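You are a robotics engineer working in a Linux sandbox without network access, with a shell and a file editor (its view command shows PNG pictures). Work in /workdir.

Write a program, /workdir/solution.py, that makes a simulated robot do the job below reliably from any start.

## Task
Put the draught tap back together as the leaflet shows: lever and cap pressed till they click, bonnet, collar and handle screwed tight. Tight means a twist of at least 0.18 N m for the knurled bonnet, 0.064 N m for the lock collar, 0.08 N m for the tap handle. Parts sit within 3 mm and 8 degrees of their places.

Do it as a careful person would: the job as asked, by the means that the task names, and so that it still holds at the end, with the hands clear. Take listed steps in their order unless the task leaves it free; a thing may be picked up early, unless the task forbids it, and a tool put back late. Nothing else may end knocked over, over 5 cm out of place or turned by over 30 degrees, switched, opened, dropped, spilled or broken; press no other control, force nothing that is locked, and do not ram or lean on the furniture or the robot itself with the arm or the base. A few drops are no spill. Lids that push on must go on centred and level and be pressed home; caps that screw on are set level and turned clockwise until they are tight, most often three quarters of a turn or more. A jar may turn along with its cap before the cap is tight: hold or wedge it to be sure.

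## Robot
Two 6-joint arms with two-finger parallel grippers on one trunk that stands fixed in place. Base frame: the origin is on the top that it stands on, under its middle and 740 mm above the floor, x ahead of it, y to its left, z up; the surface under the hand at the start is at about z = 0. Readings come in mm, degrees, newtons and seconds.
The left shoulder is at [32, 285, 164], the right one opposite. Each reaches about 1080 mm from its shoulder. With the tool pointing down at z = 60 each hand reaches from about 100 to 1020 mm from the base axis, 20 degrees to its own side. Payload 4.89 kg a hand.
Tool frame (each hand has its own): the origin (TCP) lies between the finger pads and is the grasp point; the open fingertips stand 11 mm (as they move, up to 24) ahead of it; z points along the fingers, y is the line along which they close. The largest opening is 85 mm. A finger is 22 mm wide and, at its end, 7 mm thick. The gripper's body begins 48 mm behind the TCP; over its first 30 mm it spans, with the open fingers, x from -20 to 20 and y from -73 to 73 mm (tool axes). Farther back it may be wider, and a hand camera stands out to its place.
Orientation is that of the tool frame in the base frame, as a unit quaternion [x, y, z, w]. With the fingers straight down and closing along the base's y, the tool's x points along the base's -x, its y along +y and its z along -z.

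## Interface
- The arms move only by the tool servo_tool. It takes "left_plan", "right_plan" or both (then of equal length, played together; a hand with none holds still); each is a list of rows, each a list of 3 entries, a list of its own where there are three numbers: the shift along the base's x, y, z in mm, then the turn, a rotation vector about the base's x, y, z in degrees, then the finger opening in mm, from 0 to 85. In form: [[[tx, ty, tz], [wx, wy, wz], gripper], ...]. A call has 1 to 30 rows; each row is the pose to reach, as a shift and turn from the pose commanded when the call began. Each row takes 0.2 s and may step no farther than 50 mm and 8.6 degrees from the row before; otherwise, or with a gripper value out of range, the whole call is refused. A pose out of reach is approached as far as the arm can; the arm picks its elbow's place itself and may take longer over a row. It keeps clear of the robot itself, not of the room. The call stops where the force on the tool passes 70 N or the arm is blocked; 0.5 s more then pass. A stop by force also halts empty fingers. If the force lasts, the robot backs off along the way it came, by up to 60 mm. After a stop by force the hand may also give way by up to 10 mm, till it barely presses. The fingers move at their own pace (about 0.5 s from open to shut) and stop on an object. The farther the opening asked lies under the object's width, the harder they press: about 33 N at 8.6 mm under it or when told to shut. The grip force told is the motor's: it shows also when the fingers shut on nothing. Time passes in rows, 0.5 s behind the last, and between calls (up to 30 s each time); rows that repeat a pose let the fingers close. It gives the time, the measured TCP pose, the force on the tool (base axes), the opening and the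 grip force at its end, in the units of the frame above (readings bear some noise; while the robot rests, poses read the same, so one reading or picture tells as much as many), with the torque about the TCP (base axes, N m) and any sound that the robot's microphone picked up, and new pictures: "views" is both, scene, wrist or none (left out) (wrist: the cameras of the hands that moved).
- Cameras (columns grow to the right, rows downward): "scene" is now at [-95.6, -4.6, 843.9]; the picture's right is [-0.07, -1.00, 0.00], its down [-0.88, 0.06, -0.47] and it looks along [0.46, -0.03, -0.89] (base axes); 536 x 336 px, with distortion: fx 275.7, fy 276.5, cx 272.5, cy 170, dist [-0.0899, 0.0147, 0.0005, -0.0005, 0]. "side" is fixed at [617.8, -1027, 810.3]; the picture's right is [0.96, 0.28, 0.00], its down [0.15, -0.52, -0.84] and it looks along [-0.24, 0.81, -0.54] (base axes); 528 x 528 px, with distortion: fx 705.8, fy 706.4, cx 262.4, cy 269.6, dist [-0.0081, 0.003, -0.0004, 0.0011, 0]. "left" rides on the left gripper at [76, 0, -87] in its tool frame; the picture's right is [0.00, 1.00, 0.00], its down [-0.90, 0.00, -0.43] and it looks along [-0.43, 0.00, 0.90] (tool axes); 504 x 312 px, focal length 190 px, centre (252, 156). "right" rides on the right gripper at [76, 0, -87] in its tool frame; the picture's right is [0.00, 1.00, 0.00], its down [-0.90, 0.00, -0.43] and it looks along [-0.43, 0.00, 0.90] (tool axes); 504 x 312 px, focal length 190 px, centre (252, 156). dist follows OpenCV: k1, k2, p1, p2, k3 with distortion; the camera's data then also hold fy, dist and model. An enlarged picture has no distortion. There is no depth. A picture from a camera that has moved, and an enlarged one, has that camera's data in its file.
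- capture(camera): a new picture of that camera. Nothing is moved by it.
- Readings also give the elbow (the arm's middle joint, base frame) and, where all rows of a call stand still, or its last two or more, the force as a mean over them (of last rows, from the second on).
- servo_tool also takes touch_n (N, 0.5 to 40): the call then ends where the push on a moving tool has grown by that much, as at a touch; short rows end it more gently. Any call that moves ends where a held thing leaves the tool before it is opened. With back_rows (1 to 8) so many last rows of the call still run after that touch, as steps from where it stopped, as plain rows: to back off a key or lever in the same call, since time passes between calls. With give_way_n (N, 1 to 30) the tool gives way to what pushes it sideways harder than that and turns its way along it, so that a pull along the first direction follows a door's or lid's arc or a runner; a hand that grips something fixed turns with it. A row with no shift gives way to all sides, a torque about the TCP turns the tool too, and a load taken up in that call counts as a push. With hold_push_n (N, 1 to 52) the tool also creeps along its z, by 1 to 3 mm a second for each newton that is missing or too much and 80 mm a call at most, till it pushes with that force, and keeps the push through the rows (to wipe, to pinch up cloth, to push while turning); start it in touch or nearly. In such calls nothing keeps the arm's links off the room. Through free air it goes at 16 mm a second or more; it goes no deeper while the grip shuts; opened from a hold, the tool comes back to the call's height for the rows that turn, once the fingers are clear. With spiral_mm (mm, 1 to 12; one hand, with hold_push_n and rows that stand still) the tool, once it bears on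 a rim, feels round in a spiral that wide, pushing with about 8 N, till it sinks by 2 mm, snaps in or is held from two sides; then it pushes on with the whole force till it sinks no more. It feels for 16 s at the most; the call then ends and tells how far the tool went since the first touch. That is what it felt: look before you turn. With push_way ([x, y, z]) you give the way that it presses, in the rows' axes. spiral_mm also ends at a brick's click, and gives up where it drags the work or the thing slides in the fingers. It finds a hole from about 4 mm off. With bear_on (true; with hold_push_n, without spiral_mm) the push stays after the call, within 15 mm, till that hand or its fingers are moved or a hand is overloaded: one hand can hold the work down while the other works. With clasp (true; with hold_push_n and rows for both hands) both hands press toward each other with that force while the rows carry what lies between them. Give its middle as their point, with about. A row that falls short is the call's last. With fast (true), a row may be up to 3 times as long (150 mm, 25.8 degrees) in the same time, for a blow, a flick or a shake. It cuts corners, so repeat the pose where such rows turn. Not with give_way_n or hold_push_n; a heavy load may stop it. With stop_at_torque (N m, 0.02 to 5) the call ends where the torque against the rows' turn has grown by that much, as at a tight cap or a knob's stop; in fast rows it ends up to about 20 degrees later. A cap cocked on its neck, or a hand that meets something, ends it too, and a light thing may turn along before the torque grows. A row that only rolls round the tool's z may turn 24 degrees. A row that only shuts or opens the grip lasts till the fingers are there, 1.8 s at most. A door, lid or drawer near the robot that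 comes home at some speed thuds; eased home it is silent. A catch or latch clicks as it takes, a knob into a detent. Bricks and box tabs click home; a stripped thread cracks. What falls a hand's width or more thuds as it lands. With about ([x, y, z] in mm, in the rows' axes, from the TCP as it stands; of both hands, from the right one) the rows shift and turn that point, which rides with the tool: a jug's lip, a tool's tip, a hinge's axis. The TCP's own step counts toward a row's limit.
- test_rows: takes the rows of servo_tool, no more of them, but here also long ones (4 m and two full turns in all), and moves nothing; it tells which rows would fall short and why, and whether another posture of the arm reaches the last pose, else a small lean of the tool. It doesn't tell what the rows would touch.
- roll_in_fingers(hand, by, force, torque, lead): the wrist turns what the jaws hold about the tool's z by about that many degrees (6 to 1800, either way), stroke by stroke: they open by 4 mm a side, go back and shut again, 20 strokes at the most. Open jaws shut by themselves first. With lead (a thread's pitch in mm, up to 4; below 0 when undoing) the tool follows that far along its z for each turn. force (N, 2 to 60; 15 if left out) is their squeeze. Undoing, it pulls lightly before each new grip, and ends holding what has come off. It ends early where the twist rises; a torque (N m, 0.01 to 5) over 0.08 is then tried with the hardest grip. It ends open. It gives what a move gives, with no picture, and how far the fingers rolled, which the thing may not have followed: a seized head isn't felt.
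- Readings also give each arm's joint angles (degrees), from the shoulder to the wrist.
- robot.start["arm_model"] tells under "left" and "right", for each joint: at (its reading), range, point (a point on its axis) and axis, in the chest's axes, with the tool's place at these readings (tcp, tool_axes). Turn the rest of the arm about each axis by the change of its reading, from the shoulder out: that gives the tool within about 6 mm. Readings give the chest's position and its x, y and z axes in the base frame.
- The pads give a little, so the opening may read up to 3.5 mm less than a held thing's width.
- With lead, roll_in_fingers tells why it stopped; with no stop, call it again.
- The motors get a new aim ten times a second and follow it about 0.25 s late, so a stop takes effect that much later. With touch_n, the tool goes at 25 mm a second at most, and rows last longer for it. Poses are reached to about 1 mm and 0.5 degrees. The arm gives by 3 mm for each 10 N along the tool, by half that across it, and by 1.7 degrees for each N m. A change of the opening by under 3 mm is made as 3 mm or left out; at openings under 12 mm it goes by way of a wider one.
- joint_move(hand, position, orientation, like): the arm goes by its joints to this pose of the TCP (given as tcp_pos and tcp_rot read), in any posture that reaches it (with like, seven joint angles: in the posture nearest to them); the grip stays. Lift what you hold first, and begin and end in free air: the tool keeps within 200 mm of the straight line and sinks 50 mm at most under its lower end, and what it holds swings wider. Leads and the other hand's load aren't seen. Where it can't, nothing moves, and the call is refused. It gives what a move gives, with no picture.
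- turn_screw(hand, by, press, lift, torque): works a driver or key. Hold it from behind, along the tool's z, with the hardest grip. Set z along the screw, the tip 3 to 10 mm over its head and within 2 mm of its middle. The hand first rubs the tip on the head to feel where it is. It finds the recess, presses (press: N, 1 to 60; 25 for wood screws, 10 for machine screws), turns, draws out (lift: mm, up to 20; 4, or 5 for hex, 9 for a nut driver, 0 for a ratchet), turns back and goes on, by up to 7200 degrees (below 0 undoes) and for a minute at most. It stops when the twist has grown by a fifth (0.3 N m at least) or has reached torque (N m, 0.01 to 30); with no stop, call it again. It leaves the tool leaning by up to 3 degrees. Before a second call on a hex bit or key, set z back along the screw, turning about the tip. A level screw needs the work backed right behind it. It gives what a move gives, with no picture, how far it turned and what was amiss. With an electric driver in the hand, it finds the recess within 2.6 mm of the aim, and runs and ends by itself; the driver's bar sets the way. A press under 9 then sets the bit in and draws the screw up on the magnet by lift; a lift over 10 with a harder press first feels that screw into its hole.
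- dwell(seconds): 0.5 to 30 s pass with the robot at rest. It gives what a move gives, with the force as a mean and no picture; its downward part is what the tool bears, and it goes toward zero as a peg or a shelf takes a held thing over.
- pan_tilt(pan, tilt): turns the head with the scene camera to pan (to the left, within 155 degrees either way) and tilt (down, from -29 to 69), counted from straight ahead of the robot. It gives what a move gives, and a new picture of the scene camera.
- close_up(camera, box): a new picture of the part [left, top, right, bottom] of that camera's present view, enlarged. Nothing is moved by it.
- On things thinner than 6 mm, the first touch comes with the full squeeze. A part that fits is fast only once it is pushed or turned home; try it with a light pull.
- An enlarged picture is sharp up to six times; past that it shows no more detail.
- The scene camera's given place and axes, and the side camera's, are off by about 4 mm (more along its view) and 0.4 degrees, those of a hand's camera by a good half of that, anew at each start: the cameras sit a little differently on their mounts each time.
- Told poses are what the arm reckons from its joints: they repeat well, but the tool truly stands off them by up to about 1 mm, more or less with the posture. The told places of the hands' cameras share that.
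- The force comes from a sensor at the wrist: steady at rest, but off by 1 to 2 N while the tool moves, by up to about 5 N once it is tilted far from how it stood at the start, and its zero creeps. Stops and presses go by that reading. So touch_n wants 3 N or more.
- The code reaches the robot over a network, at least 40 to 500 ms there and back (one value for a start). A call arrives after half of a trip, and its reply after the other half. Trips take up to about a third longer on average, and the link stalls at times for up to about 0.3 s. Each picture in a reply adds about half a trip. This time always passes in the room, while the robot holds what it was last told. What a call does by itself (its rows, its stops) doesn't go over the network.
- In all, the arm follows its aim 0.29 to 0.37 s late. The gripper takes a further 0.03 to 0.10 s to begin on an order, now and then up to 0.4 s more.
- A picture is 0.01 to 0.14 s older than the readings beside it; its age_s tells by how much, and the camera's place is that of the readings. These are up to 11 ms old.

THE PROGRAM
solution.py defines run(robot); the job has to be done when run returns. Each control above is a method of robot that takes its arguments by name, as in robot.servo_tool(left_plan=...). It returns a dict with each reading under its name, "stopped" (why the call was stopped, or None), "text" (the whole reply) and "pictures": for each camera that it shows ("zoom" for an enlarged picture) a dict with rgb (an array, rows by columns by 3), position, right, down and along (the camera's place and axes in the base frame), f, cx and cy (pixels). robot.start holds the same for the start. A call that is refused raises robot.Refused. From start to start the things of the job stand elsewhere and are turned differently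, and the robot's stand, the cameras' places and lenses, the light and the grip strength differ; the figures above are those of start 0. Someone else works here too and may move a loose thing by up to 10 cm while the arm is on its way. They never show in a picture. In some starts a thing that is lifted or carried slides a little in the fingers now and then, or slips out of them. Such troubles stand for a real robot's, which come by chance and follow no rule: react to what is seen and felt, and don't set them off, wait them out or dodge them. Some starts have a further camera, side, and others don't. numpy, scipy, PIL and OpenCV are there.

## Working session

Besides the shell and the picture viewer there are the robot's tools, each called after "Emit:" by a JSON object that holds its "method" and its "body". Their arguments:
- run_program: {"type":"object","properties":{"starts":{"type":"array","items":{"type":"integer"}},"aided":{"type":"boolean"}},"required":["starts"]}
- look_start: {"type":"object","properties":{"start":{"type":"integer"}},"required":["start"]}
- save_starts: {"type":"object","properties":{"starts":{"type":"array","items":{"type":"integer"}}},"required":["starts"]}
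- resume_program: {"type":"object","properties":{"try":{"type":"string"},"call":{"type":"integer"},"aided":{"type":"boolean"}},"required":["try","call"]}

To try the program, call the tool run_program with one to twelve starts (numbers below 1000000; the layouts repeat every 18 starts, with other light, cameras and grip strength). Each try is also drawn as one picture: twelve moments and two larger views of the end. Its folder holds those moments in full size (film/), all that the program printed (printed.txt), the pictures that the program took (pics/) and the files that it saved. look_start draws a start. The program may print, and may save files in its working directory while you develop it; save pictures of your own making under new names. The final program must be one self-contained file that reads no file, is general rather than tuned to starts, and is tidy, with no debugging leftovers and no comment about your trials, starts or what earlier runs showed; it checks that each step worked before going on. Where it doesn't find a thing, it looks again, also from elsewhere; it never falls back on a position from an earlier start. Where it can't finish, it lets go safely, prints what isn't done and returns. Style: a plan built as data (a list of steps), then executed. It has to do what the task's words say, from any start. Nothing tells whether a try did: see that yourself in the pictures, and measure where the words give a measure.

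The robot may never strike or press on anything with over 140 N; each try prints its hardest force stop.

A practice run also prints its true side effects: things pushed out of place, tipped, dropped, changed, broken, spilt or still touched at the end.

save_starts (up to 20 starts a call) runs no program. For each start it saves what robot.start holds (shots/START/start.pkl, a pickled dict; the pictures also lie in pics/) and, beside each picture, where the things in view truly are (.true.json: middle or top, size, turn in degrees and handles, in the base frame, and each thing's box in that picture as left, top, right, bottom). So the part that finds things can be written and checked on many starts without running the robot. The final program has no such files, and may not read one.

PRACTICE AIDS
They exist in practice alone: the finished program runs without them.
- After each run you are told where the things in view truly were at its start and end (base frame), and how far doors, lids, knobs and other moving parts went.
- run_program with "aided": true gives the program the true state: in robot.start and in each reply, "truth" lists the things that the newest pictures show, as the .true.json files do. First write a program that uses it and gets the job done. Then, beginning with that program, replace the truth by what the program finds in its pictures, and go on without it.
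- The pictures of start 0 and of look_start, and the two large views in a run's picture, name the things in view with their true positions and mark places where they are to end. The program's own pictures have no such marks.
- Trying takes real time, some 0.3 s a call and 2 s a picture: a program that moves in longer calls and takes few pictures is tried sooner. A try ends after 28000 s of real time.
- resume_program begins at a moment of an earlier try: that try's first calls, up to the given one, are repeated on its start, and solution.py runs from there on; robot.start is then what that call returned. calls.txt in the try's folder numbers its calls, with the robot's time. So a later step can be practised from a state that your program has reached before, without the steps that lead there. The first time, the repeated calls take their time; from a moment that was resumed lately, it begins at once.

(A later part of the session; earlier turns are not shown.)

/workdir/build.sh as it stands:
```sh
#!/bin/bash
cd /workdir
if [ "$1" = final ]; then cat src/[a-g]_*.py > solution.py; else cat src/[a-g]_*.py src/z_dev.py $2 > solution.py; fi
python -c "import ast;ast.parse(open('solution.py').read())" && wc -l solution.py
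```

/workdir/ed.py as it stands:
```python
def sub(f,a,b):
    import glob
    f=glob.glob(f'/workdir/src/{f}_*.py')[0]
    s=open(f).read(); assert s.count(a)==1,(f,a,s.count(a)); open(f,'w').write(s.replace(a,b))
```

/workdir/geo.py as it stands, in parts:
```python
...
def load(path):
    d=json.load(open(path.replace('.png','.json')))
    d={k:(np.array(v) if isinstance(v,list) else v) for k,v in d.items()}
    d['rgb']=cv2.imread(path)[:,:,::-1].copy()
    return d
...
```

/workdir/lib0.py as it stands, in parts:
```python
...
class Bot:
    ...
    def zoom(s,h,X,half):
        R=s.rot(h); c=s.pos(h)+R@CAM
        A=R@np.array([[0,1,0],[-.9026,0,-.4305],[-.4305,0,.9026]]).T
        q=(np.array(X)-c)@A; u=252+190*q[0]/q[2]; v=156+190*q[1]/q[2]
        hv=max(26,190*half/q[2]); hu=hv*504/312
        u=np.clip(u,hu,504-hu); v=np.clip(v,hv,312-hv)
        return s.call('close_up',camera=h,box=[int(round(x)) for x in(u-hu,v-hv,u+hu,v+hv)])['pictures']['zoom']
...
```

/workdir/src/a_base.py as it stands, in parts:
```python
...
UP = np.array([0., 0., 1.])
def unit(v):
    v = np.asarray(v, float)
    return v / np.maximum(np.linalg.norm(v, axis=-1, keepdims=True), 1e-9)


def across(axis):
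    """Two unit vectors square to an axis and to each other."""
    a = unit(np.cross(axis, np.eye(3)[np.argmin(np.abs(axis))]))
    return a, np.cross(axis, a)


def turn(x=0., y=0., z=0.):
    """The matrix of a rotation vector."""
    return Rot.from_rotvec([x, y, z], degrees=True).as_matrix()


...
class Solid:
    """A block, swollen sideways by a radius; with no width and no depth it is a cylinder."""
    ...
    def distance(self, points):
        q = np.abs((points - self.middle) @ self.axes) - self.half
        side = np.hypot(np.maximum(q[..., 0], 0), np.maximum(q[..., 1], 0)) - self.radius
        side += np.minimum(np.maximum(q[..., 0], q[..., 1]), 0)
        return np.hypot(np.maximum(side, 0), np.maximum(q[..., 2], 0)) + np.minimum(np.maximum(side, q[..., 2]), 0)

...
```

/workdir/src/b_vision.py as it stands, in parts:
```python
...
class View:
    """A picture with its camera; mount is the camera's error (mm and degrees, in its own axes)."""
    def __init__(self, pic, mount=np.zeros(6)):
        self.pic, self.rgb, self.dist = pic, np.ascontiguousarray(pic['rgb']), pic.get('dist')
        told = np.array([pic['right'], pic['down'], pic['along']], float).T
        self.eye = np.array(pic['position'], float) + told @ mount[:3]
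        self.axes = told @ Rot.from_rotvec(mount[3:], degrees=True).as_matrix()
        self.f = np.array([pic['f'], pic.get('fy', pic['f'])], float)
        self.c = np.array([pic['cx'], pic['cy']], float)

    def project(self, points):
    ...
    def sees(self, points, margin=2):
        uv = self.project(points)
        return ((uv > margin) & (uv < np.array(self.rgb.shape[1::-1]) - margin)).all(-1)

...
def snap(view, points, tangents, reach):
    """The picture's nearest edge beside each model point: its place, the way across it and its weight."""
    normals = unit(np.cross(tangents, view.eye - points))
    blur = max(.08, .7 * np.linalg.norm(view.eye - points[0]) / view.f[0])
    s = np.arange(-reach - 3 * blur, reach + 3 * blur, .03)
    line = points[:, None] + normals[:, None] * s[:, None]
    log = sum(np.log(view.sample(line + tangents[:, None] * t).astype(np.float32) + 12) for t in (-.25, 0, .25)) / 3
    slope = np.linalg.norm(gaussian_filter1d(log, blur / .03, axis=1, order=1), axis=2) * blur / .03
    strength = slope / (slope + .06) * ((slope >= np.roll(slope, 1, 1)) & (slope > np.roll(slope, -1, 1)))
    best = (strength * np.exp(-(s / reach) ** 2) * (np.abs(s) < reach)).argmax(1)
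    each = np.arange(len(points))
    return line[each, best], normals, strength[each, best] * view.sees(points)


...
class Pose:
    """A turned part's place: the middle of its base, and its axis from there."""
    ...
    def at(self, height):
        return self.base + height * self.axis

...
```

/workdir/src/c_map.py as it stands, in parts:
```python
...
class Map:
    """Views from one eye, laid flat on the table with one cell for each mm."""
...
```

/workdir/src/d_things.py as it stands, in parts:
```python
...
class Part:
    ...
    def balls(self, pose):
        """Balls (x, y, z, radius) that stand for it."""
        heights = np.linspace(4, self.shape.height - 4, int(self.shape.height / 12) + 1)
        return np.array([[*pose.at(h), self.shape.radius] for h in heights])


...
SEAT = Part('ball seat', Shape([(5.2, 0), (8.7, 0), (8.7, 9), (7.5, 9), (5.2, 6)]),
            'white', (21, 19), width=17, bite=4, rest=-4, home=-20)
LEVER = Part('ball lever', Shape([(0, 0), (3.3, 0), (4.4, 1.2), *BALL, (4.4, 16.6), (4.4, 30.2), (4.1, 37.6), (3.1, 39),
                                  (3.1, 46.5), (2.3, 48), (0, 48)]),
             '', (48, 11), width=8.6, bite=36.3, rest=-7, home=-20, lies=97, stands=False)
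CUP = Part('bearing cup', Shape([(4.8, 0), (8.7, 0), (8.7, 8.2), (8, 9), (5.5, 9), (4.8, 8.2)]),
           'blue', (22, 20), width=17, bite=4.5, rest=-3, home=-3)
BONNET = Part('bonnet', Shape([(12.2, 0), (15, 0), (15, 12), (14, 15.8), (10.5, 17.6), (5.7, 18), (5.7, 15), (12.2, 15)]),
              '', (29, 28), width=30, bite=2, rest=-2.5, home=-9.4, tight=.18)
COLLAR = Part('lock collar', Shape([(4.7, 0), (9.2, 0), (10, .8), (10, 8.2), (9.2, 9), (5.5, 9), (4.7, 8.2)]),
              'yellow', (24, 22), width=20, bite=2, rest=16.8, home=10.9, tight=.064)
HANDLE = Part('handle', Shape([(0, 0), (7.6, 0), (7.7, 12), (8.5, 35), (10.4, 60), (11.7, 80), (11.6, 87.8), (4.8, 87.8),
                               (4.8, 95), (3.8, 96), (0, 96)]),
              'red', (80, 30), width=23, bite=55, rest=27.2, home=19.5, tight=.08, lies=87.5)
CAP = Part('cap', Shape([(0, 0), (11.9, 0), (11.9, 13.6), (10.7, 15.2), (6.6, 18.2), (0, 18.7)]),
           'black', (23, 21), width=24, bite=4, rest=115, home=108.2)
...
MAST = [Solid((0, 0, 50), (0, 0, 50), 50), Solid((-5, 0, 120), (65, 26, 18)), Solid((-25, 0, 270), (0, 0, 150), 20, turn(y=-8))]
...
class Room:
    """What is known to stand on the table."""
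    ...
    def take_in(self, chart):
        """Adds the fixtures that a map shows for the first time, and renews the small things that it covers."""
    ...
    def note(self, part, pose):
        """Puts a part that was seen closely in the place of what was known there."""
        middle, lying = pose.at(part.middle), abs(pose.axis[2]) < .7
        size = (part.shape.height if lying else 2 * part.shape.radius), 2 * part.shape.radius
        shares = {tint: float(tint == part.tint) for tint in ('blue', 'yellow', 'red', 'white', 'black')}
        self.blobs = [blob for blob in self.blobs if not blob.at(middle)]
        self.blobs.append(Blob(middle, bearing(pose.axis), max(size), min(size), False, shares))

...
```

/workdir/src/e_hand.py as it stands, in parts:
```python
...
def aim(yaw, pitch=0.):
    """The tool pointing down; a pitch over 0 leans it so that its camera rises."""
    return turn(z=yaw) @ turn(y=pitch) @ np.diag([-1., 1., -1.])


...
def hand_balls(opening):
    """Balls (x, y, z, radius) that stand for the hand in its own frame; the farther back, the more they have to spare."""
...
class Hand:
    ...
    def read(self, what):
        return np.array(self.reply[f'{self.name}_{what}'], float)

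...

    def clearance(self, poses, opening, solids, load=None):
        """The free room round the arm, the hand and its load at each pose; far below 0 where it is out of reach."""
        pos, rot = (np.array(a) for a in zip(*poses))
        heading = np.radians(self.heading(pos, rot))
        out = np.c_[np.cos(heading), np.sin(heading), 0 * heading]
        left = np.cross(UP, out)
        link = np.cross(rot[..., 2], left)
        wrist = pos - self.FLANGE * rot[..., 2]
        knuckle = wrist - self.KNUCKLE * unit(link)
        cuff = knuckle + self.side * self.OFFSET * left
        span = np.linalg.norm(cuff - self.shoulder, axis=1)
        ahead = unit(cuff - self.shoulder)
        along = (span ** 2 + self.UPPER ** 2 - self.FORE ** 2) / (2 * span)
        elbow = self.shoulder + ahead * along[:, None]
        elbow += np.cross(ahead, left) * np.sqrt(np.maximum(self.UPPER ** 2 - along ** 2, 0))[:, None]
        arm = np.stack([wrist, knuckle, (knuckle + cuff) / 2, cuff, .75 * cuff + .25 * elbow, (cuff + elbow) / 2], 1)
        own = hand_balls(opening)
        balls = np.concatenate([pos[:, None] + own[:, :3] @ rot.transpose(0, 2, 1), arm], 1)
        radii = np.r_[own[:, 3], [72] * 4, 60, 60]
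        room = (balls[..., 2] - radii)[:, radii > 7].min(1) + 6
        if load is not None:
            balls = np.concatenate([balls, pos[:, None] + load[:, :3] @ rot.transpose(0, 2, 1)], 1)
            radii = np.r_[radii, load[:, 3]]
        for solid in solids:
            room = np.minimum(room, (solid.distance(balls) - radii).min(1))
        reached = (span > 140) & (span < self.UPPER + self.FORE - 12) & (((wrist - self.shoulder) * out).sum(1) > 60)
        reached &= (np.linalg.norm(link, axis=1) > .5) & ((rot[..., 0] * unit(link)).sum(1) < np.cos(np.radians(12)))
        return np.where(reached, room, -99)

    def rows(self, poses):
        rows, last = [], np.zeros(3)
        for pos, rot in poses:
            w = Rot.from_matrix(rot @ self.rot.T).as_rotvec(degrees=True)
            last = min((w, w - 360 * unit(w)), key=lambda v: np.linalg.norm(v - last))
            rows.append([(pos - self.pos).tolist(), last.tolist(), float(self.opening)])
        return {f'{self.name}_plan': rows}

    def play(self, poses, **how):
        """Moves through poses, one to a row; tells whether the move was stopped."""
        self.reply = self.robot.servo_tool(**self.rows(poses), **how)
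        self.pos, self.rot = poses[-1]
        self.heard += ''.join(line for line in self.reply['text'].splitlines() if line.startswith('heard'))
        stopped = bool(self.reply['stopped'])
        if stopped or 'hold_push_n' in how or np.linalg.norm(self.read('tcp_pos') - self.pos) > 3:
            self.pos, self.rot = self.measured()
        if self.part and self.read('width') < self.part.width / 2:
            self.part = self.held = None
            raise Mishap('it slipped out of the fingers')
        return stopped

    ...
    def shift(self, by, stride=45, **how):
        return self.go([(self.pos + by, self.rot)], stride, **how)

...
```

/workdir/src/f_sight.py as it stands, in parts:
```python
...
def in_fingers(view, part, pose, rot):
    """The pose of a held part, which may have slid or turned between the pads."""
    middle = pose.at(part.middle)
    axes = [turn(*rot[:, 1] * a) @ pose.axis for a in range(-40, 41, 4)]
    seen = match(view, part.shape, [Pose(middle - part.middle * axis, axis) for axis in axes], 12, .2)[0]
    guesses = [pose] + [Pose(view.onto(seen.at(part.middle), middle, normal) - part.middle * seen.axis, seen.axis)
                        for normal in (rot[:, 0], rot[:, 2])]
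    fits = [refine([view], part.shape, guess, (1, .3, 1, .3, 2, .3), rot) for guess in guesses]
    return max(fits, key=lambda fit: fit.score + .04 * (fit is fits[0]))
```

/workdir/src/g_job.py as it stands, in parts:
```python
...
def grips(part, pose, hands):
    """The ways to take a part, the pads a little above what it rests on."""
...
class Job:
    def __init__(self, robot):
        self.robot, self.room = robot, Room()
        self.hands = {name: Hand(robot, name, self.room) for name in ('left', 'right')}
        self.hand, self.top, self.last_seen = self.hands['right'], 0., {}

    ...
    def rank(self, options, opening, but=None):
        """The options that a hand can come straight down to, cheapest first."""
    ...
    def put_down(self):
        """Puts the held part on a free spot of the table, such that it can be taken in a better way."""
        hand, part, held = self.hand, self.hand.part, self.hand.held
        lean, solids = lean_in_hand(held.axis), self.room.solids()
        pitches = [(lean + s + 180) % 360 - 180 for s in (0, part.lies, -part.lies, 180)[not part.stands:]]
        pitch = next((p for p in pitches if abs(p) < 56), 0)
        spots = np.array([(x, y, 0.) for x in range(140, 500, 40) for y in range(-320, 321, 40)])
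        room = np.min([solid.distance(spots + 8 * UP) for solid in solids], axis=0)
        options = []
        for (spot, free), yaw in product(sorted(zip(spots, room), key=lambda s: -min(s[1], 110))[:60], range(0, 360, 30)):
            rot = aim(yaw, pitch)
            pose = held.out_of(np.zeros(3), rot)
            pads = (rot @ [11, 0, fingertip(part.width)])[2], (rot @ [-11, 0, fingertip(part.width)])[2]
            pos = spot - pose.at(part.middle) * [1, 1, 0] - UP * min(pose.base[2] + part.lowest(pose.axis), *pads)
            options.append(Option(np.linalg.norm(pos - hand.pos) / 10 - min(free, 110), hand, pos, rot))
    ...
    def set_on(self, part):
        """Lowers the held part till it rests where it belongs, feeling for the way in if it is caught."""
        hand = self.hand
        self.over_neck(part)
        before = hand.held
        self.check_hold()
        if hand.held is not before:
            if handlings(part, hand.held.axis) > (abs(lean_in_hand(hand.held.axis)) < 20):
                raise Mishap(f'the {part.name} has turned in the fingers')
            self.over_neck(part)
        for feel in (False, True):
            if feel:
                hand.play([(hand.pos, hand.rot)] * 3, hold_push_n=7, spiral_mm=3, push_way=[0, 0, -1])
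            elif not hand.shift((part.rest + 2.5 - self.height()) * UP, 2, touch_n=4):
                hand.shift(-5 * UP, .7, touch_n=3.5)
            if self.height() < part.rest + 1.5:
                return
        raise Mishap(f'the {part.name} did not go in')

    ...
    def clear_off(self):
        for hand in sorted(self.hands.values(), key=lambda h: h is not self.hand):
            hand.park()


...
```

View /workdir/v/b.png

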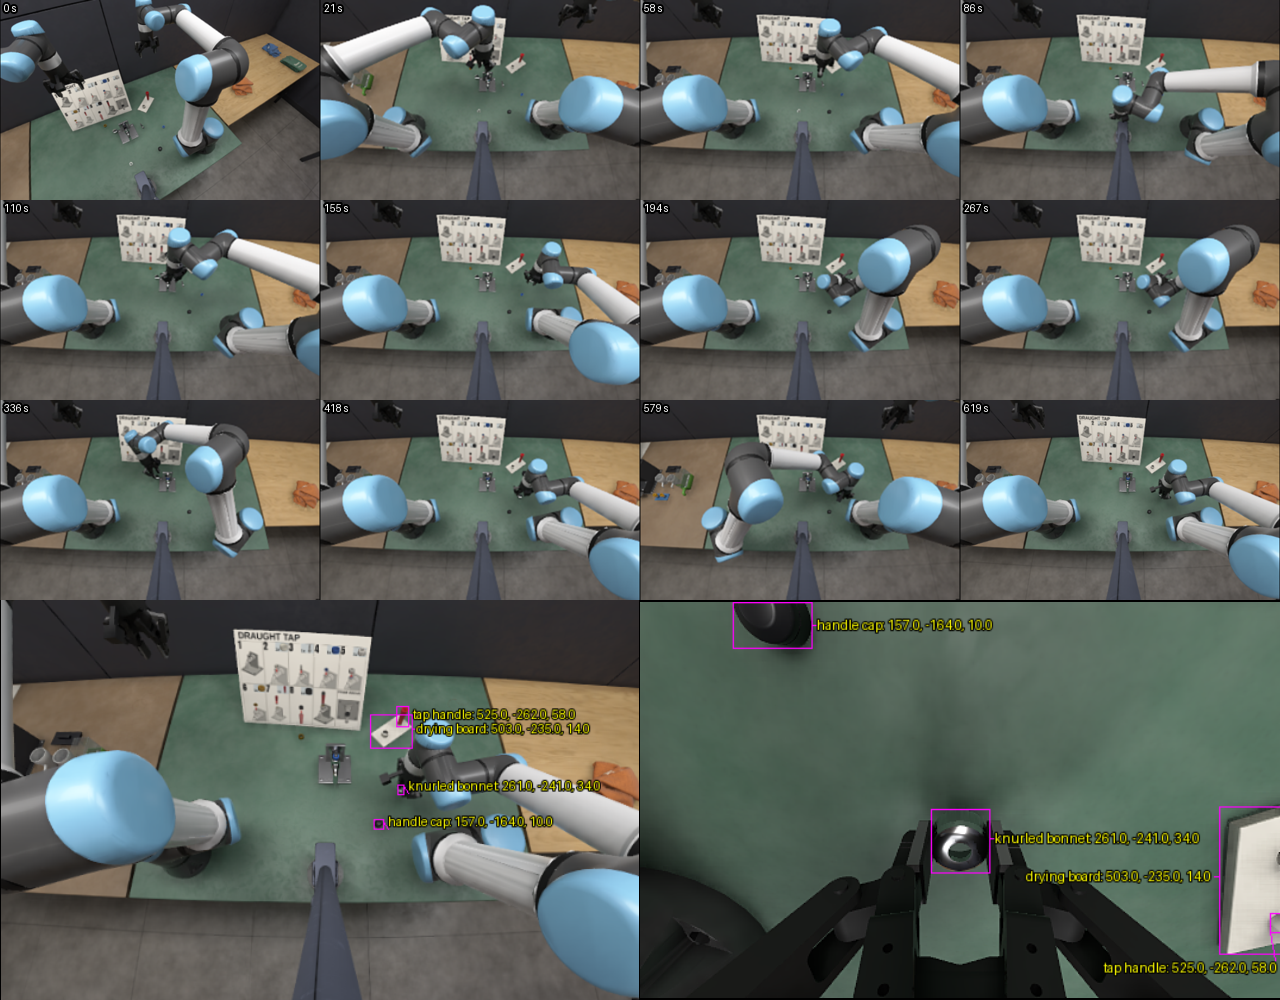

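```bash
cd /workdir && python - <<'EOF'
import pickle,numpy as np
np.set_printoptions(precision=1,suppress=True,linewidth=200)
for s in range(18):
    st=pickle.load(open(f'shots/{s}/start.pkl','rb'))
    print(s,np.array(st['arm_model']['left']['point'][0])+st['chest position'],np.array(st['arm_model']['right']['point'][0])+st['chest position'],np.array(st['pictures']['scene']['position']))
st=pickle.load(open(f'shots/0/start.pkl','rb'))
for h in ('left','right'):
  m=st['arm_model'][h]
  for k in m: print(h,k,np.array(m[k]).tolist())
EOF
```

```text
0 [ 60.  420.1 163.9] [  60.  -419.9  163.9] [-95.6  -4.6 843.9]
1 [ 59.9 420.1 163.8] [  59.9 -419.9  163.8] [-99.1   4.8 840.8]
2 [ 60. 420. 164.] [  60. -420.  164.] [-93.3 -26.4 851.3]
3 [ 60.1 420.2 164. ] [  60.1 -419.8  164. ] [-103.9  -10.7  837.6]
4 [ 60.  420.1 164. ] [  60.  -419.9  164. ] [-94.2   8.4 845.5]
5 [ 59.9 420.  164. ] [  59.9 -420.   164. ] [-96.1  -8.1 843.7]
6 [ 60.1 420.  164. ] [  60.1 -420.   164. ] [-97.2   0.6 842.2]
7 [ 60.  419.9 164.3] [  60.  -420.1  164.3] [-97.6   5.1 842. ]
8 [ 60.1 420.1 164.2] [  60.1 -419.9  164.2] [-98.6 -18.  843.3]
9 [ 60.  420.2 164. ] [  60.  -419.8  164. ] [-94.1 -13.  846.4]
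10 [ 59.9 419.9 163.9] [  59.9 -420.1  163.9] [-98.1  28.5 847.3]
11 [ 60.  420.  163.9] [  60.  -420.   163.9] [-96.    2.1 843.4]
12 [ 59.9 420.1 163.9] [  59.9 -419.9  163.9] [-98.   -4.6 841.7]
13 [ 60. 420. 164.] [  60. -420.  164.] [-98.9  -4.8 840.9]
14 [ 59.9 420.2 163.7] [  59.9 -419.8  163.7] [-97.1  -9.5 843. ]
15 [ 60.  420.2 163.9] [  60.  -419.8  163.9] [-105.8  -22.9  838.9]
16 [ 60.1 420.1 164.1] [  60.1 -419.9  164.1] [-100.1   16.   841.6]
17 [ 60.1 420.  164.1] [  60.1 -420.   164.1] [-103.1  -23.8  841.2]
left at [11.76, 2.61, 0.0, 79.25, 81.95, 89.99, 11.73]
left range [[-170.0, 170.0], [-95.0, 112.0], [0.0, 0.0], [2.0, 164.0], [-66.0, 273.0], [-170.0, 170.0], [-175.0, 175.0]]
left point [[60.0, 420.0, 0.0], [31.9, 284.9, 0.0], [31.9, 284.9, 0.0], [77.5, 409.2, 424.6], [457.4, 330.1, 480.1], [431.5, 205.8, 480.1], [529.6, 185.3, 380.3]]
left axis [[0.0, 0.0, -1.0], [0.2039, 0.979, 0.0], [0.0, 0.0, 0.0], [0.2039, 0.979, 0.0], [-0.2039, -0.979, 0.0], [0.979, -0.2039, 0.0016], [-0.0015, 0.0005, 1.0]]
left slides [False, False, False, False, False, False, False]
left tcp [529.8, 185.3, 238.2]
left tool_axes [[-1.0, 0.0006, -0.0015], [0.0006, 1.0, -0.0005], [0.0015, -0.0005, -1.0]]
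right at [5.47, -3.72, 0.0, 86.1, 82.32, 89.98, 5.5]
right range [[-170.0, 170.0], [-95.0, 112.0], [0.0, 0.0], [2.0, 164.0], [-66.0, 273.0], [-170.0, 170.0], [-175.0, 175.0]]
right point [[60.0, -420.0, 0.0], [46.9, -282.6, 0.0], [46.9, -282.6, 0.0], [31.9, -415.7, 424.1], [418.6, -378.6, 476.1], [406.5, -252.2, 476.1], [506.0, -242.7, 376.0]]
right axis [[0.0, 0.0, 1.0], [-0.0953, 0.9955, 0.0], [0.0, 0.0, 0.0], [-0.0953, 0.9955, 0.0], [0.0953, -0.9955, 0.0], [-0.9955, -0.0953, 0.0011], [-0.0011, 0.0003, -1.0]]
right slides [False, False, False, False, False, False, False]
right tcp [505.8, -242.6, 234.0]
right tool_axes [[-1.0, 0.0005, 0.0011], [0.0005, 1.0, 0.0003], [-0.0011, 0.0003, -1.0]]
```

```bash
cd /workdir && python - <<'EOF'
from ed import sub
s=open('src/e_hand.py').read()
a=s.index('    def clearance('); b=s.index('    def rows(')
s=s[:a]+'''    def links(self, pos, rot):
        """The arm's links (ends and radius) from its foot to its wrist at each pose, and whether it reaches that pose."""
        heading = np.radians(self.heading(pos, rot))
        out = np.c_[np.cos(heading), np.sin(heading), 0 * heading]
        left, shoulder = np.cross(UP, out), np.broadcast_to(self.shoulder, out.shape)
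        link, aside = np.cross(rot[..., 2], left), self.side * self.OFFSET * left
        wrist = pos - self.FLANGE * rot[..., 2]
        knuckle = wrist - self.KNUCKLE * unit(link)
        cuff = knuckle + aside
        span, ahead = np.linalg.norm(cuff - shoulder, axis=1), unit(cuff - shoulder)
        along = (span ** 2 + self.UPPER ** 2 - self.FORE ** 2) / (2 * span)
        elbow = shoulder + ahead * along[:, None]
        elbow += np.cross(ahead, left) * np.sqrt(np.maximum(self.UPPER ** 2 - along ** 2, 0))[:, None]
        reached = (span > 140) & (span < self.UPPER + self.FORE - 12) & (((wrist - shoulder) * out).sum(1) > 60)
        reached &= (np.linalg.norm(link, axis=1) > .5) & ((rot[..., 0] * unit(link)).sum(1) < np.cos(np.radians(12)))
        return [(shoulder * [1, 1, 0], shoulder, 75), (shoulder, shoulder - aside, 70), (shoulder - aside, elbow - aside, 60),
                (elbow, cuff, 50), (cuff, knuckle, 50), (knuckle, wrist, 50)], reached

    def clearance(self, poses, opening, solids, load=None):
        """The free room round the arm, the hand and its load at each pose; far below 0 where it is out of reach."""
        pos, rot = (np.array(a) for a in zip(*poses))
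        links, reached = self.links(pos, rot)
        own = hand_balls(opening)
        arm = np.stack([a + t * (b - a) for a, b, _ in links[3:] for t in (.5, .75, 1)], 1)
        balls = np.concatenate([pos[:, None] + own[:, :3] @ rot.transpose(0, 2, 1), arm], 1)
        radii = np.r_[own[:, 3], [60, 60, 72], [72] * 6]
        room = (balls[..., 2] - radii)[:, radii > 7].min(1) + 6
        self.parts = []
        for some, near in ((slice(-6 - 3 - 9, None), self.other.links(self.other.pos[None], self.other.rot[None])[0]),
                           (slice(-6, None), links[:3]), (slice(0, -9), links[:4])):
            for a, b, radius in near:
                ray, step = balls[:, some] - a[:, None], (b - a)[:, None]
                t = np.clip((ray * step).sum(2) / (step * step).sum(2), 0, 1)
                self.parts.append((np.linalg.norm(ray - t[..., None] * step, axis=2) - radii[some]).min(1) - radius)
        if load is not None:
            balls = np.concatenate([balls, pos[:, None] + load[:, :3] @ rot.transpose(0, 2, 1)], 1)
            radii = np.r_[radii, load[:, 3]]
        for solid in solids:
            room = np.minimum(room, (solid.distance(balls) - radii).min(1))
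        return np.where(reached, room, -99)

'''+s[b:]
open('src/e_hand.py','w').write(s)
sub('g',"""        self.hand, self.top""","""        self.hands['left'].other, self.hands['right'].other = self.hands['right'], self.hands['left']
        self.hand, self.top""")
sub('d',"""        heights = np.linspace(4, self.shape.height - 4, int(self.shape.height / 12) + 1)
        return np.array([[*pose.at(h), self.shape.radius] for h in heights])""","""        heights = np.linspace(4, self.shape.height - 4, int(self.shape.height / 12) + 1)
        ring = [(self.shape.radius - 4) * turn(z=a)[0, :2] @ across(pose.axis) for a in range(0, 360, 60)]
        return np.array([[*pose.at(h) + out, 5] for h in heights for out in ring])""")
sub('e',"""        if stopped or 'hold_push_n' in how or np.linalg.norm(self.read('tcp_pos') - self.pos) > 3:
""","""        astray = np.linalg.norm(self.read('tcp_pos') - self.pos) > 3 + .4 * np.linalg.norm(self.read('ft_force'))
        if stopped or astray or 'hold_push_n' in how:
""")
EOF
cat > x_self.py <<'EOF'

def _run(robot):
    import pickle
    job=Job(robot); job.clear_off(); rng=np.random.default_rng(1); rec=[]
    for name in ('right','left'):
        hand=job.hands[name]; hand.opening=30; n=0
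        while n<(420 if name=='right' else 120):
            pos=np.array([rng.uniform(-50,450),-hand.side*rng.uniform(-480,480),rng.choice([30,60,130,200])])
            if abs(pos[1])<120 and pos[0]<120: continue
            rot=aim(rng.uniform(0,360),rng.choice([0,0,0,15,-15,30,-30,-45,52]))
            if hand.clearance([(pos,rot)],30,MAST)[0]<5: continue
            parts=np.array(hand.parts)[:,0]
            if not -50<parts.min()<50: continue
            arc=hand.arc(pos,rot,400); check=[*arc[:-1:len(arc)//12+1],arc[-1],(pos,rot)]
            t=robot.r.test_rows(**hand.rows(check))['text']; n+=1
            rec.append((name,pos,rot,parts,len(check),t))
    pickle.dump(rec,open('self.pkl','wb'))
EOF
./build.sh dev x_self.py
```

```text
1297 solution.py
```

Emit:
{"method": "run_program", "body": {"starts": [18], "aided": true}}

```text
start 18: the program ran to its end; ended at 106 s after 544 calls; force stops 0; side effects: none; picture: runs/027_start18/film.png
truly, at the start (base frame, mm): ball seat middle [161.0, 24.0, 5.0], turned -77.0 degrees; bearing cup middle [277.0, -256.0, 5.0], turned -168.0 degrees; ball lever middle [352.0, -132.0, 6.0], turned -60.0 degrees; knurled bonnet middle [400.0, 40.0, 9.0], turned -94.0 degrees; lock collar middle [475.0, 87.0, 5.0], turned -102.0 degrees; tap handle middle [525.0, -262.0, 58.0], turned -52.0 degrees; handle cap middle [157.0, -164.0, 10.0], turned -43.0 degrees; tap leaflet middle [618.0, 80.0, 133.0], turned -95.0 degrees; drying board middle [503.0, -235.0, 14.0], turned -52.0 degrees
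truly, at the end (base frame, mm): ball seat middle [161.0, 24.0, 5.0], turned -77.0 degrees; bearing cup middle [277.0, -256.0, 5.0], turned -168.0 degrees; ball lever middle [352.0, -132.0, 6.0], turned -60.0 degrees; knurled bonnet middle [400.0, 40.0, 9.0], turned -94.0 degrees; lock collar middle [475.0, 87.0, 5.0], turned -102.0 degrees; tap handle middle [525.0, -262.0, 58.0], turned -52.0 degrees; handle cap middle [157.0, -164.0, 10.0], turned -43.0 degrees; drying board middle [503.0, -235.0, 14.0], turned -52.0 degrees
[4 t6] real 156 s, cpu 5 s
```

```bash
cd /workdir && cat > t11.py <<'EOF'
import pickle,re,numpy as np,collections
np.set_printoptions(precision=0,suppress=True,linewidth=200)
rec=pickle.load(open('runs/027_start18/self.pkl','rb'))
names=['o'+k for k in 'base hub up fore c k'.split()]+['w'+k for k in 'base hub up'.split()]+['h'+k for k in 'base hub up fore'.split()]
tab=collections.defaultdict(list)
for name,pos,rot,parts,n,t in rec:
    bad='fall short' in t
    why=re.search(r'\(row \d+: ([^;]*)',t).group(1) if bad else 'ok'
    rows=[int(x) for x in re.search(r'row ([\d, ]+) \(',t).group(1).split(',')] if bad else []
    if bad and n not in rows: why='way only'
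    tab[names[parts.argmin()]].append((round(parts.min()),why))
for k,v in tab.items():
    print(k)
    for w in sorted({w for _,w in v}): print('   ',w[:40],sorted(d for d,x in v if x==w))
EOF
python t11.py
```

```text
obase
    joint 3 at its end (1 is at the shoulder [-50, -9, -3, 47, 49]
    the arm would meet the other arm [-43, -38, -23]
ohub
    joint 3 at its end (1 is at the shoulder [-7, -2, 13, 17, 31, 35, 37, 39, 44]
    ok [-2, 12, 19, 23, 24, 27, 27, 28, 31, 31, 32, 32, 34, 36, 36, 38, 42, 44, 44, 45, 45, 46, 46, 47, 47, 48, 48]
    the arm would meet the other arm [-49, -48, -46, -45, -45, -44, -40, -39, -36, -33, -30, -30, -30, -30, -28, -28, -26, -25, -25, -25, -24, -23, -22, -20, -15, -15, -13, -10, -9, -8, -6, -6, -4, -4, -3, -3, -3, -3, -1, 1, 1, 4, 4, 6, 6, 7, 7, 7, 10, 11, 12, 13, 14, 15, 18, 19, 20, 21, 22, 22, 35, 41, 44, 45, 45, 50]
oup
    joint 3 at its end (1 is at the shoulder [-40, -37, -30, -29, -25, -7, -6, 15, 20, 30, 32, 41]
    ok [-15, -7, -5, -4, -1, -1, 2, 3, 7, 12, 15, 21, 22, 23, 28, 31, 32, 33, 33, 35, 36, 38, 40, 41, 48, 50]
    the arm would meet the other arm [-50, -50, -49, -49, -49, -48, -47, -47, -47, -46, -46, -46, -45, -45, -45, -45, -45, -45, -45, -43, -43, -42, -42, -42, -42, -41, -41, -41, -40, -39, -39, -39, -39, -37, -37, -36, -36, -36, -36, -35, -34, -34, -33, -31, -31, -31, -29, -29, -28, -28, -27, -27, -27, -27, -26, -26, -24, -23, -23, -23, -22, -22, -20, -19, -18, -17, -15, -14, -14, -14, -13, -13, -13, -11, -11, -11, -10, -9, -9, -9, -6, -4, -4, -4, -2, -2, -1, -1, 0, 0, 1, 2, 2, 3, 3, 4, 4, 5, 5, 6, 7, 9, 11, 13, 15, 16, 17, 17, 19, 20, 22, 25, 25, 27, 31, 31, 32, 38, 49]
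    way only [-14, 13, 36]
hhub
    ok [15, 17, 21, 23, 23, 26, 30, 32, 33, 33, 35, 36, 36, 39, 39, 42, 43, 46, 47, 47, 47, 49]
    the arm would meet the robot's body [-49, -49, -44, -40, -37, -35, -34, -34, -33, -33, -28, -27, -26, -25, -25, -24, -23, -22, -22, -19, -19, -18, -18, -18, -17, -17, -17, -17, -17, -17, -16, -16, -15, -15, -14, -14, -13, -13, -11, -10, -9, -8, -8, -7, -7, -7, -6, -6, -6, -5, -1, -1, 2, 3, 4, 5, 5, 7, 10, 11, 11, 12, 12, 13, 14, 14, 16, 17, 18, 18, 22, 26, 26, 30]
wup
    ok [10, 10, 10, 11, 11, 12, 12, 13, 14, 16, 16, 16, 17, 18, 18, 19, 21, 22, 23, 25, 26, 26, 26, 27, 29, 29, 29, 30, 30, 31, 31, 31, 32, 33, 33, 34, 34, 34, 34, 35, 35, 36, 36, 36, 36, 37, 37, 37, 38, 38, 38, 39, 40, 40, 43, 43, 43, 43, 43, 44, 44, 44, 44, 45, 45, 48]
    the arm would meet the robot's body [-3, -3, -2, -2, -1, 0, 1, 1, 2, 2, 3, 3, 4, 5, 5, 5, 5, 7, 7, 8, 8, 9, 26]
hfore
    joint 3 at its end (1 is at the shoulder [37]
    ok [-1, -1, 0, 1, 2, 2, 3, 5, 6, 8, 8, 11, 13, 13, 14, 20, 23, 23, 25, 28, 34, 35, 36, 36, 37, 37, 37, 37, 38, 38, 38, 39, 39, 39, 39, 39, 39, 40, 40, 40, 40, 40, 40, 41, 41, 41, 41, 42, 43, 43, 43, 43, 44, 45, 46, 46, 46, 47, 47, 47, 47, 48, 48, 48, 49, 49, 49, 49]
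    the arm would meet the other arm [-1, 43]
    way only [42, 44]
hup
    the arm would meet the robot's body [-36, -21, -19]
hbase
    joint 6 at its end (1 is at the shoulder [5]
    ok [26, 48, 49]
    the arm would meet the robot's body [-25, 1, 16, 17, 34]
```

```bash
cd /workdir && python - <<'EOF'
from ed import sub
sub('e',"""        return [(shoulder * [1, 1, 0], shoulder, 75), (shoulder, shoulder - aside, 70), (shoulder - aside, elbow - aside, 60),
                (elbow, cuff, 50),""","""        return [(shoulder * [1, 1, 0], shoulder, 95), (shoulder, shoulder - aside, 90), (shoulder - aside, elbow - aside, 69),
                (elbow, cuff, 45),""")
sub('e',"self.UPPER + self.FORE - 12","self.UPPER + self.FORE - 20")
sub('e',"""        self.parts = []
        for some, near in ((slice(-6 - 3 - 9, None), self.other.links(self.other.pos[None], self.other.rot[None])[0]),
                           (slice(-6, None), links[:3]), (slice(0, -9), links[:4])):
""","""        beside = [(a, b, radius + 8) for a, b, radius in self.other.links(self.other.pos[None], self.other.rot[None])[0]]
        for some, near in ((np.s_[-18:], beside), (np.s_[-6:], links[:3]), (np.s_[-18:-9], links[:4])):
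""")
sub('e',"""                self.parts.append((np.linalg.norm(ray - t[..., None] * step, axis=2) - radii[some]).min(1) - radius)
""","""                room = np.minimum(room, (np.linalg.norm(ray - t[..., None] * step, axis=2) - radii[some]).min(1) - radius)
""")
EOF
cat shots/10/pics/000_scene.true.json | head -50; cat t6.py
```

```text
{"time_s": 0.0, "things": [{"name": "ball seat", "centre": [185.0, 97.0, 5.0], "size": [17.0, 17.0, 9.0], "yaw": 29.0, "tilt": 0, "foot_top_z": [0.0, 9.0]}, {"name": "bearing cup", "centre": [236.0, 2.0, 5.0], "size": [17.0, 17.0, 9.0], "yaw": 174.0, "tilt": 0, "foot_top_z": [0.0, 9.0]}, {"name": "ball lever", "centre": [357.0, 8.0, 6.0], "size": [15.0, 15.0, 48.0], "yaw": -51.0, "tilt": 97, "foot_top_z": [-6.0, 18.0], "box": [328, 189, 338, 201]}, {"name": "knurled bonnet", "centre": [76.0, 230.0, 9.0], "size": [30.0, 30.0, 18.0], "yaw": 130.0, "tilt": 0, "foot_top_z": [0.0, 18.0], "box": [235, 236, 244, 246]}, {"name": "lock collar", "centre": [216.0, 315.0, 5.0], "size": [20.0, 20.0, 9.0], "yaw": 55.0, "tilt": 0, "foot_top_z": [0.0, 9.0]}, {"name": "tap handle", "centre": [357.0, -122.0, 58.0], "size": [24.0, 24.0, 96.0], "yaw": -85.0, "tilt": 0, "foot_top_z": [10.0, 106.0], "box": [367, 195, 381, 211]}, {"name": "handle cap", "centre": [255.0, -214.0, 10.0], "size": [24.0, 24.0, 19.0], "yaw": -61.0, "tilt": 0, "foot_top_z": [0.0, 19.0], "box": [383, 243, 392, 252]}, {"name": "tap leaflet", "centre": [541.0, 234.0, 133.0], "size": [420.0, 193.0, 265.0], "yaw": -106.0, "tilt": 0, "foot_top_z": [0.0, 265.0], "box": [240, 52, 364, 182]}, {"name": "drying board", "centre": [354.0, -87.0, 14.0], "size": [140.0, 70.0, 27.0], "yaw": -85.0, "tilt": 0, "foot_top_z": [0.0, 27.0], "box": [337, 191, 380, 223]}]}import glob,json,time,sys
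for f in 'a_base b_vision c_map d_things'.split(): exec(open(f'src/{f}.py').read())
from geo import load; from mont import mont
np.set_printoptions(precision=1,suppress=True)
ds=[d for d in sorted(glob.glob('runs/02[12]_*'),key=lambda d:int(d.split('start')[1])) if '34' not in d[-2:]]
ims=[];rows=[]
for d in [ds[i] for i in eval(sys.argv[1])]:
    T=json.load(open(d+'/truth.json')); t=time.time()
    m=Map([View(load(f)) for f in sorted(glob.glob(d+'/pics/*zoom.png'))]); t1=time.time()
    L=m.find(LEAFLET,range(-40,41,4),(90,240),[]); a=m.score; pr=[s.placed(*L) for s in LEAFLET]+MAST
    P=m.find(TAP,range(0,360,10),(130,130),pr); c=m.score; sol=[s.placed(*P) for s in TAP]
    B=m.find(BOARD[:1],range(0,180,6),(130,130),pr+sol); b=m.score; sol+=[s.placed(*B) for s in BOARD]
    bl=m.blobs(pr,sol); lt=T['tap leaflet']; bt=T.get('drying board',{'centre':[0,0,0],'yaw':0})
    print(d[-2:],'L',(L[0]+turn(z=L[1])@[96,0,0]-lt['centre'])[:2],L[1]-lt['yaw']-90,'%.2f'%a,'B',(B[0]-bt['centre'])[:2],(B[1]-bt['yaw']+90)%180-90,'%.2f'%b,'T',P[0][:2],P[1],'%.2f'%c,end=' ')
    im=m.rgb.copy(); 
    cv2.drawContours(im,cv2.findContours(m.cover(sol+pr),0,1)[0],-1,(255,0,0),1)
    seen=set()
    for b in bl:
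        n,e=min(((k,np.linalg.norm((b.spot-v['centre'])[:2])) for k,v in T.items()),key=lambda a:a[1])
        if e<30: seen.add(n)
        rows.append((n if e<30 else '-----',d[-2:],round(e),'%.0f x %.0f'%(b.length,b.width),'cut' if b.cut else '',' '.join(f'{k}{v:.2f}' for k,v in b.tints.items() if v>.03)))
        cv2.circle(im,tuple((m.cells(b.spot))[::-1].astype(int)),30,(255,255,0) if e<30 else (255,0,255),2)
    print('missed',set(T)-seen-{'tap leaflet','drying board'},'blobs',len(bl))
    ims.append(im[::-1,::-1,::-1])
mont(ims,'v/a.png',3,.5)
import itertools
for k,g in itertools.groupby(sorted(rows),lambda r:r[0]): print(k,':',' | '.join(' '.join(map(str,r[1:])) for r in list(g)[:22]))
```

```bash
cd /workdir && cat > t12.py <<'EOF'
import glob,json,time,sys,pickle,os
for f in 'a_base b_vision c_map d_things e_hand f_sight g_job'.split(): exec(open(f'src/{f}.py').read())
from geo import load
np.set_printoptions(precision=0,suppress=True,linewidth=200)
PARTS={'ball seat':SEAT,'ball lever':LEVER,'bearing cup':CUP,'knurled bonnet':BONNET,'lock collar':COLLAR,'tap handle':HANDLE,'handle cap':CAP}
if not os.path.exists('layouts.pkl'):
    L={}
    for d in sorted(glob.glob('runs/02[12]_*'),key=lambda d:int(d.split('start')[1])):
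        k=int(d.split('start')[1])%18; room=Room(); T={}
        for f in glob.glob(f'shots/{k}/pics/*.true.json'): T.update({t['name']:t for t in json.load(open(f))['things']})
        try:
            views=[View(load(f)) for f in sorted(glob.glob(d+'/pics/*zoom.png'))]; room.take_in(Map(views))
        except Exception as e: print(k,e)
        L[k]=(room.places,T); print(k,{n:(p[0][:2],p[1]) for n,p in room.places.items()},len(T))
    pickle.dump(L,open('layouts.pkl','wb'))
L=pickle.load(open('layouts.pkl','rb'))
for k,(places,T) in L.items(): print(k,' '.join(f"{n.split()[-1]}({t['centre'][0]:.0f},{t['centre'][1]:.0f},{t['centre'][2]:.0f})" + (f"t{t['tilt']}" if t['tilt'] not in (0,97) else '') for n,t in T.items() if n in PARTS), 'tap',places.get('tap',[None])[0])
EOF
python t12.py 2>&1 | tail -19
```

```text
17 {'leaflet': (array([556., -52.]), np.float64(0.0)), 'tap': (array([334., -72.]), np.float64(0.0)), 'board': (array([ 352., -330.]), np.float64(117.0))} 9
0 seat(161,24,5) cup(277,-256,5) lever(352,-132,6) bonnet(400,40,9) collar(475,87,5) handle(525,-263,58) cap(157,-164,10) tap [314. -32.   0.]
1 seat(196,117,5) cup(184,-139,5) lever(361,-133,16) bonnet(163,219,9) collar(292,168,5) handle(324,-164,58) cap(388,78,10) tap [282.  72.   0.]
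2 seat(141,-116,5) cup(262,-139,5) lever(204,-158,6) bonnet(208,43,9) collar(468,68,5) handle(397,-290,58) cap(476,-39,10) tap [320. -32.   0.]
3 seat(179,209,5) cup(188,-27,5) lever(264,142,6) bonnet(-30,160,9) collar(324,216,5) handle(214,-172,58) cap(49,-115,10) tap [228.  68.   0.]
4 seat(409,-15,5) cup(451,-60,5) lever(419,155,6) bonnet(131,135,9) collar(318,186,5) handle(409,-197,58) cap(223,62,10) tap [324.  16.   0.]
5 seat(342,-112,5) cup(297,-204,5) lever(245,-306,6) bonnet(422,303,9) collar(339,351,5) handle(438,-173,58) cap(181,-59,10) tap [324.  18.   0.]
6 seat(475,141,5) cup(432,96,5) lever(222,24,6) bonnet(270,174,9) collar(170,-47,5) handle(365,-119,58) cap(324,188,10) tap [332.  72.   0.]
7 seat(390,223,5) cup(435,-30,5) lever(175,-119,6) bonnet(188,50,9) collar(482,-15,5) handle(416,-209,58) cap(304,-186,10) tap [326.  16.   0.]
8 seat(470,-96,5) cup(480,-21,5) lever(197,-58,6) bonnet(332,-120,9) collar(235,28,5) handle(392,-276,58) cap(312,-256,10) tap [318. -36.   0.]
9 seat(310,-151,5) cup(180,-105,5) lever(293,-61,12)t113 bonnet(435,139,9) collar(435,70,5) handle(464,-246,58) cap(189,67,10) tap [322. -36.   0.]
10 seat(185,97,5) cup(236,2,5) lever(357,8,6) bonnet(76,230,9) collar(216,315,5) handle(357,-122,58) cap(255,-214,10) tap [278. 114.   0.]
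11 seat(223,290,5) cup(311,-306,5) lever(366,22,6) bonnet(411,155,9) collar(411,101,5) handle(307,-167,58) cap(407,-44,10) tap [280.  66.   0.]
12 seat(385,137,5) cup(440,-68,5) lever(253,-169,6) bonnet(322,-53,9) collar(178,0,5) handle(386,-229,58) cap(214,-109,10) tap [324.  24.   0.]
13 seat(274,151,5) cup(256,-269,5) lever(151,-98,6) bonnet(404,-3,9) collar(397,198,5) handle(376,-262,58) cap(322,84,10) tap [280. -28.   0.]
14 seat(439,30,5) cup(354,-133,5) lever(344,-251,16) bonnet(237,2,9) collar(445,91,5) handle(317,-282,58) cap(309,-133,10) tap [332. -32.   0.]
15 seat(370,54,5) cup(243,68,5) lever(222,132,6) bonnet(47,97,9) collar(372,167,5) handle(290,-250,58) cap(140,-44,10) tap [224. -30.   0.]
16 seat(272,210,5) cup(423,-155,5) lever(183,-1,6) bonnet(164,195,9) collar(214,414,5) handle(242,-152,58) cap(347,22,10) tap None
17 seat(107,-2,5) cup(390,-151,5) lever(475,-319,6) bonnet(462,-86,9) collar(325,22,5) handle(359,-368,58) cap(326,-195,10) tap [334. -72.   0.]
```

```bash
cd /workdir && cat runs/022_start34/printed.txt | cut -c1-300 | tail; python - <<'EOF'
import pickle,numpy as np
for s in range(18):
    st=pickle.load(open(f'shots/{s}/start.pkl','rb')); print(s,st['left_tcp_pos'],st['right_tcp_pos'],st['left_joint angles'][-1],st['right_joint angles'][-1])
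EOF
```

```text
  File "solution.py", line 7, in run
    r=robot.servo_tool(**plan); T={}
           ~~~~~~~~~~~~^^
Refused: row 1 steps farther than a row can; nothing moved
0 [529.7, 185.5, 402.1] [505.9, -242.6, 397.9] 11.7 5.5
1 [505.6, 345.4, 393.6] [545.7, -131.8, 299.4] -7.7 17.0
2 [543.8, 138.0, 325.5] [533.6, -334.5, 373.7] 16.4 -6.0
3 [494.2, 505.3, 337.7] [386.6, 39.1, 309.5] -28.8 40.8
4 [557.9, 437.9, 336.4] [543.9, -138.1, 358.0] -17.7 16.4
5 [611.3, 198.8, 306.8] [556.4, -334.3, 355.2] 8.8 -5.7
6 [442.0, 399.6, 326.0] [555.2, -79.5, 384.8] -17.5 21.6
7 [507.4, 240.0, 384.5] [511.8, -229.7, 378.9] 5.8 7.0
8 [559.7, 37.6, 341.6] [462.2, -317.9, 390.1] 25.2 -4.6
9 [534.2, 173.0, 361.7] [512.5, -228.9, 338.8] 13.2 7.1
10 [505.8, 399.6, 406.3] [553.4, -90.3, 338.1] -14.8 20.6
11 [476.8, 436.3, 374.0] [467.2, -84.5, 406.7] -20.9 24.7
12 [545.3, 133.0, 301.2] [515.4, -223.3, 395.8] 17.0 7.9
13 [570.2, 354.9, 359.5] [539.6, -155.1, 351.3] -7.8 14.8
14 [543.3, 140.1, 353.1] [508.7, -346.3, 338.3] 16.3 -7.8
15 [532.2, 445.4, 353.5] [556.2, -73.8, 334.3] -19.6 22.1
16 [456.2, 535.7, 318.1] [383.5, 60.6, 353.6] -35.2 42.6
17 [474.1, 14.4, 387.9] [421.7, -471.2, 389.9] 31.0 -29.4
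```

Emit:
{"method": "look_start", "body": {"start": 16}}

```text
clock: 0.0
left_tcp_pos: [456.2, 535.7, 318.1]
left_tcp_rot: [0.0, 1.0, 0.0, 0.0]
left_ft_force: [0.0, 0.0, 0.0]
left_ft_torque: [0.0, 0.0, 0.0]
left_width: 85.2
left_finger_force: 0.0
left_joint angles: [-35.2, -13.8, 0.0, 106.2, 92.4, 90.0, -35.2]
left_elbow: [-19.0, 355.9, 577.1]
right_tcp_pos: [383.5, 60.6, 353.6]
right_tcp_rot: [0.0, 1.0, 0.0, 0.0]
right_ft_force: [0.0, 0.0, 0.0]
right_ft_torque: [0.0, 0.0, 0.0]
right_width: 85.2
right_finger_force: 0.0
right_joint angles: [42.6, 9.7, 0.0, 78.5, 88.2, 90.0, 42.6]
right_elbow: [108.2, -366.1, 583.1]
chest position: [0.1, 0.1, 164.1]
chest axes: [[1.0, 0.0004, 0.0], [-0.0004, 1.0, 0.0], [0.0, 0.0, 1.0]]
head pan, tilt: [14.9, 64.3]
pictures: runs/028_start16/pics/000_scene.png, runs/028_start16/pics/000_right.png, runs/028_start16/pics/000_left.png, runs/028_start16/pics/000_side.png
```

```bash
cd /workdir && cat > t13.py <<'EOF'
import glob,json,time,sys,pickle,os
for f in 'a_base b_vision c_map d_things e_hand f_sight g_job'.split(): exec(open(f'src/{f}.py').read())
np.set_printoptions(precision=0,suppress=True,linewidth=200)
PARTS={'ball seat':SEAT,'ball lever':LEVER,'bearing cup':CUP,'knurled bonnet':BONNET,'lock collar':COLLAR,'tap handle':HANDLE,'handle cap':CAP}
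L=pickle.load(open('layouts.pkl','rb'))
def truepose(part,t):
    axis=turn(z=t['yaw'])@turn(x=t['tilt'])@UP if t['tilt'] else UP
    if t['tilt']: axis=turn(z=t['yaw']+67)@turn(y=t['tilt'])@UP
    return Pose(np.array(t['centre'],float)-part.middle*axis,axis)
for k,(places,T) in L.items():
    class R: start=pickle.load(open(f'shots/{k}/start.pkl','rb'))
    job=Job(R); room=job.room
    if k==16:
        lt,bt=T['tap leaflet'],T['drying board']; yaw=lt['yaw']+90
        places={'leaflet':(np.array(lt['centre'])*[1,1,0]-turn(z=yaw)@[96,0,0],yaw),'board':(np.array(bt['centre'])*[1,1,0],bt['yaw']),'tap':(np.array([228,115,0.]),0)}
    room.places=dict(places); out=[]
    for n,part in PARTS.items(): room.note(part,truepose(part,T[n]))
    for n,part in PARTS.items():
        pose=truepose(part,T[n]); res=[]
        if part is not LEVER:
          for swing in (0,45,90,135):
            for h in job.hands.values(): h.pos,h.rot=h.shoulder*[1,1,0]+turn(z=swing*h.side)@[390,-20*h.side,400],aim(swing*h.side)
            r=job.rank(grips(part,pose,job.hands.values()),part.width+9,pose.at(part.middle))
            res.append(f"{len(r)}"+(f"{r[0].hand.name[0]}{r[0].cost:.0f}" if r else ''))
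            if r and r[0].cost<1000: break
          if len(res)>1: out.append(f"{n.split()[-1]}{pose.base[:2]} {res}")
        room.blobs=[b for b in room.blobs if not b.at(pose.at(part.middle))]
    print(k,' | '.join(out))
EOF
python t13.py
```

```text
0 
1 bonnet[163. 219.] ['37l1015', '42l1015', '113r0'] | cap[388.  78.] ['58l1030', '58l1030', '58l1030', '58l1030']
2 
3 seat[179. 209.] ['40l1015', '47l1015', '110r0']
4 seat[409. -15.] ['4r1030', '4r1030', '4r1030', '4r1030']
5 
6 
7 
8 
9 
10 bonnet[ 76. 230.] ['18l1030', '30l1030', '86r0'] | collar[216. 315.] ['22l1030', '17l1030', '25l1030', '84r0']
11 seat[223. 290.] ['33l1015', '26l1015', '54l1015', '115r0']
12 
13 
14 
15 
16 bonnet[164. 195.] ['11l1015', '15l1015', '62r0'] | collar[214. 414.] ['14l1030', '9l1030', '9l1030', '20l1030']
17 seat[107.  -2.] ['54r1030', '54r1030', '54r1030', '54r1030']
```

```bash
cd /workdir && python - <<'EOF'
from ed import sub
sub('b',"""        self.c = np.array([pic['cx'], pic['cy']], float)
""","""        self.c, self.veils = np.array([pic['cx'], pic['cy']], float), []
""")
sub('b',"""    return line[each, best], normals, strength[each, best] * view.sees(points)
""","""    clear = np.all([view.sees(points)] + [veil.distance(points) > 0 for veil in view.veils], axis=0)
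    return line[each, best], normals, strength[each, best] * clear
""")
sub('f',"""    middle = pose.at(part.middle)
    axes = [turn(*rot[:, 1] * a)""","""    middle = pose.at(part.middle)
    if part.stands:
        view.veils = [Solid(middle + side * rot[:, 1] * (part.width / 2 + 4), (40, 4.9, 60), axes=rot) for side in (1, -1)]
    axes = [turn(*rot[:, 1] * a)""")
sub('g',"hand.shift(-5 * UP, .7, touch_n=3.5)","hand.shift(-8 * UP, .7, touch_n=3.5)")
sub('g',"for x in range(140, 500, 40) for y in range(-320, 321, 40)]","for x in range(140, 520, 40) for y in range(-320, 321, 40)\n                          if np.hypot(x - hand.shoulder[0], abs(y) - abs(hand.shoulder[1])) > 340]")
EOF
./build.sh dev
```

```text
1283 solution.py
```

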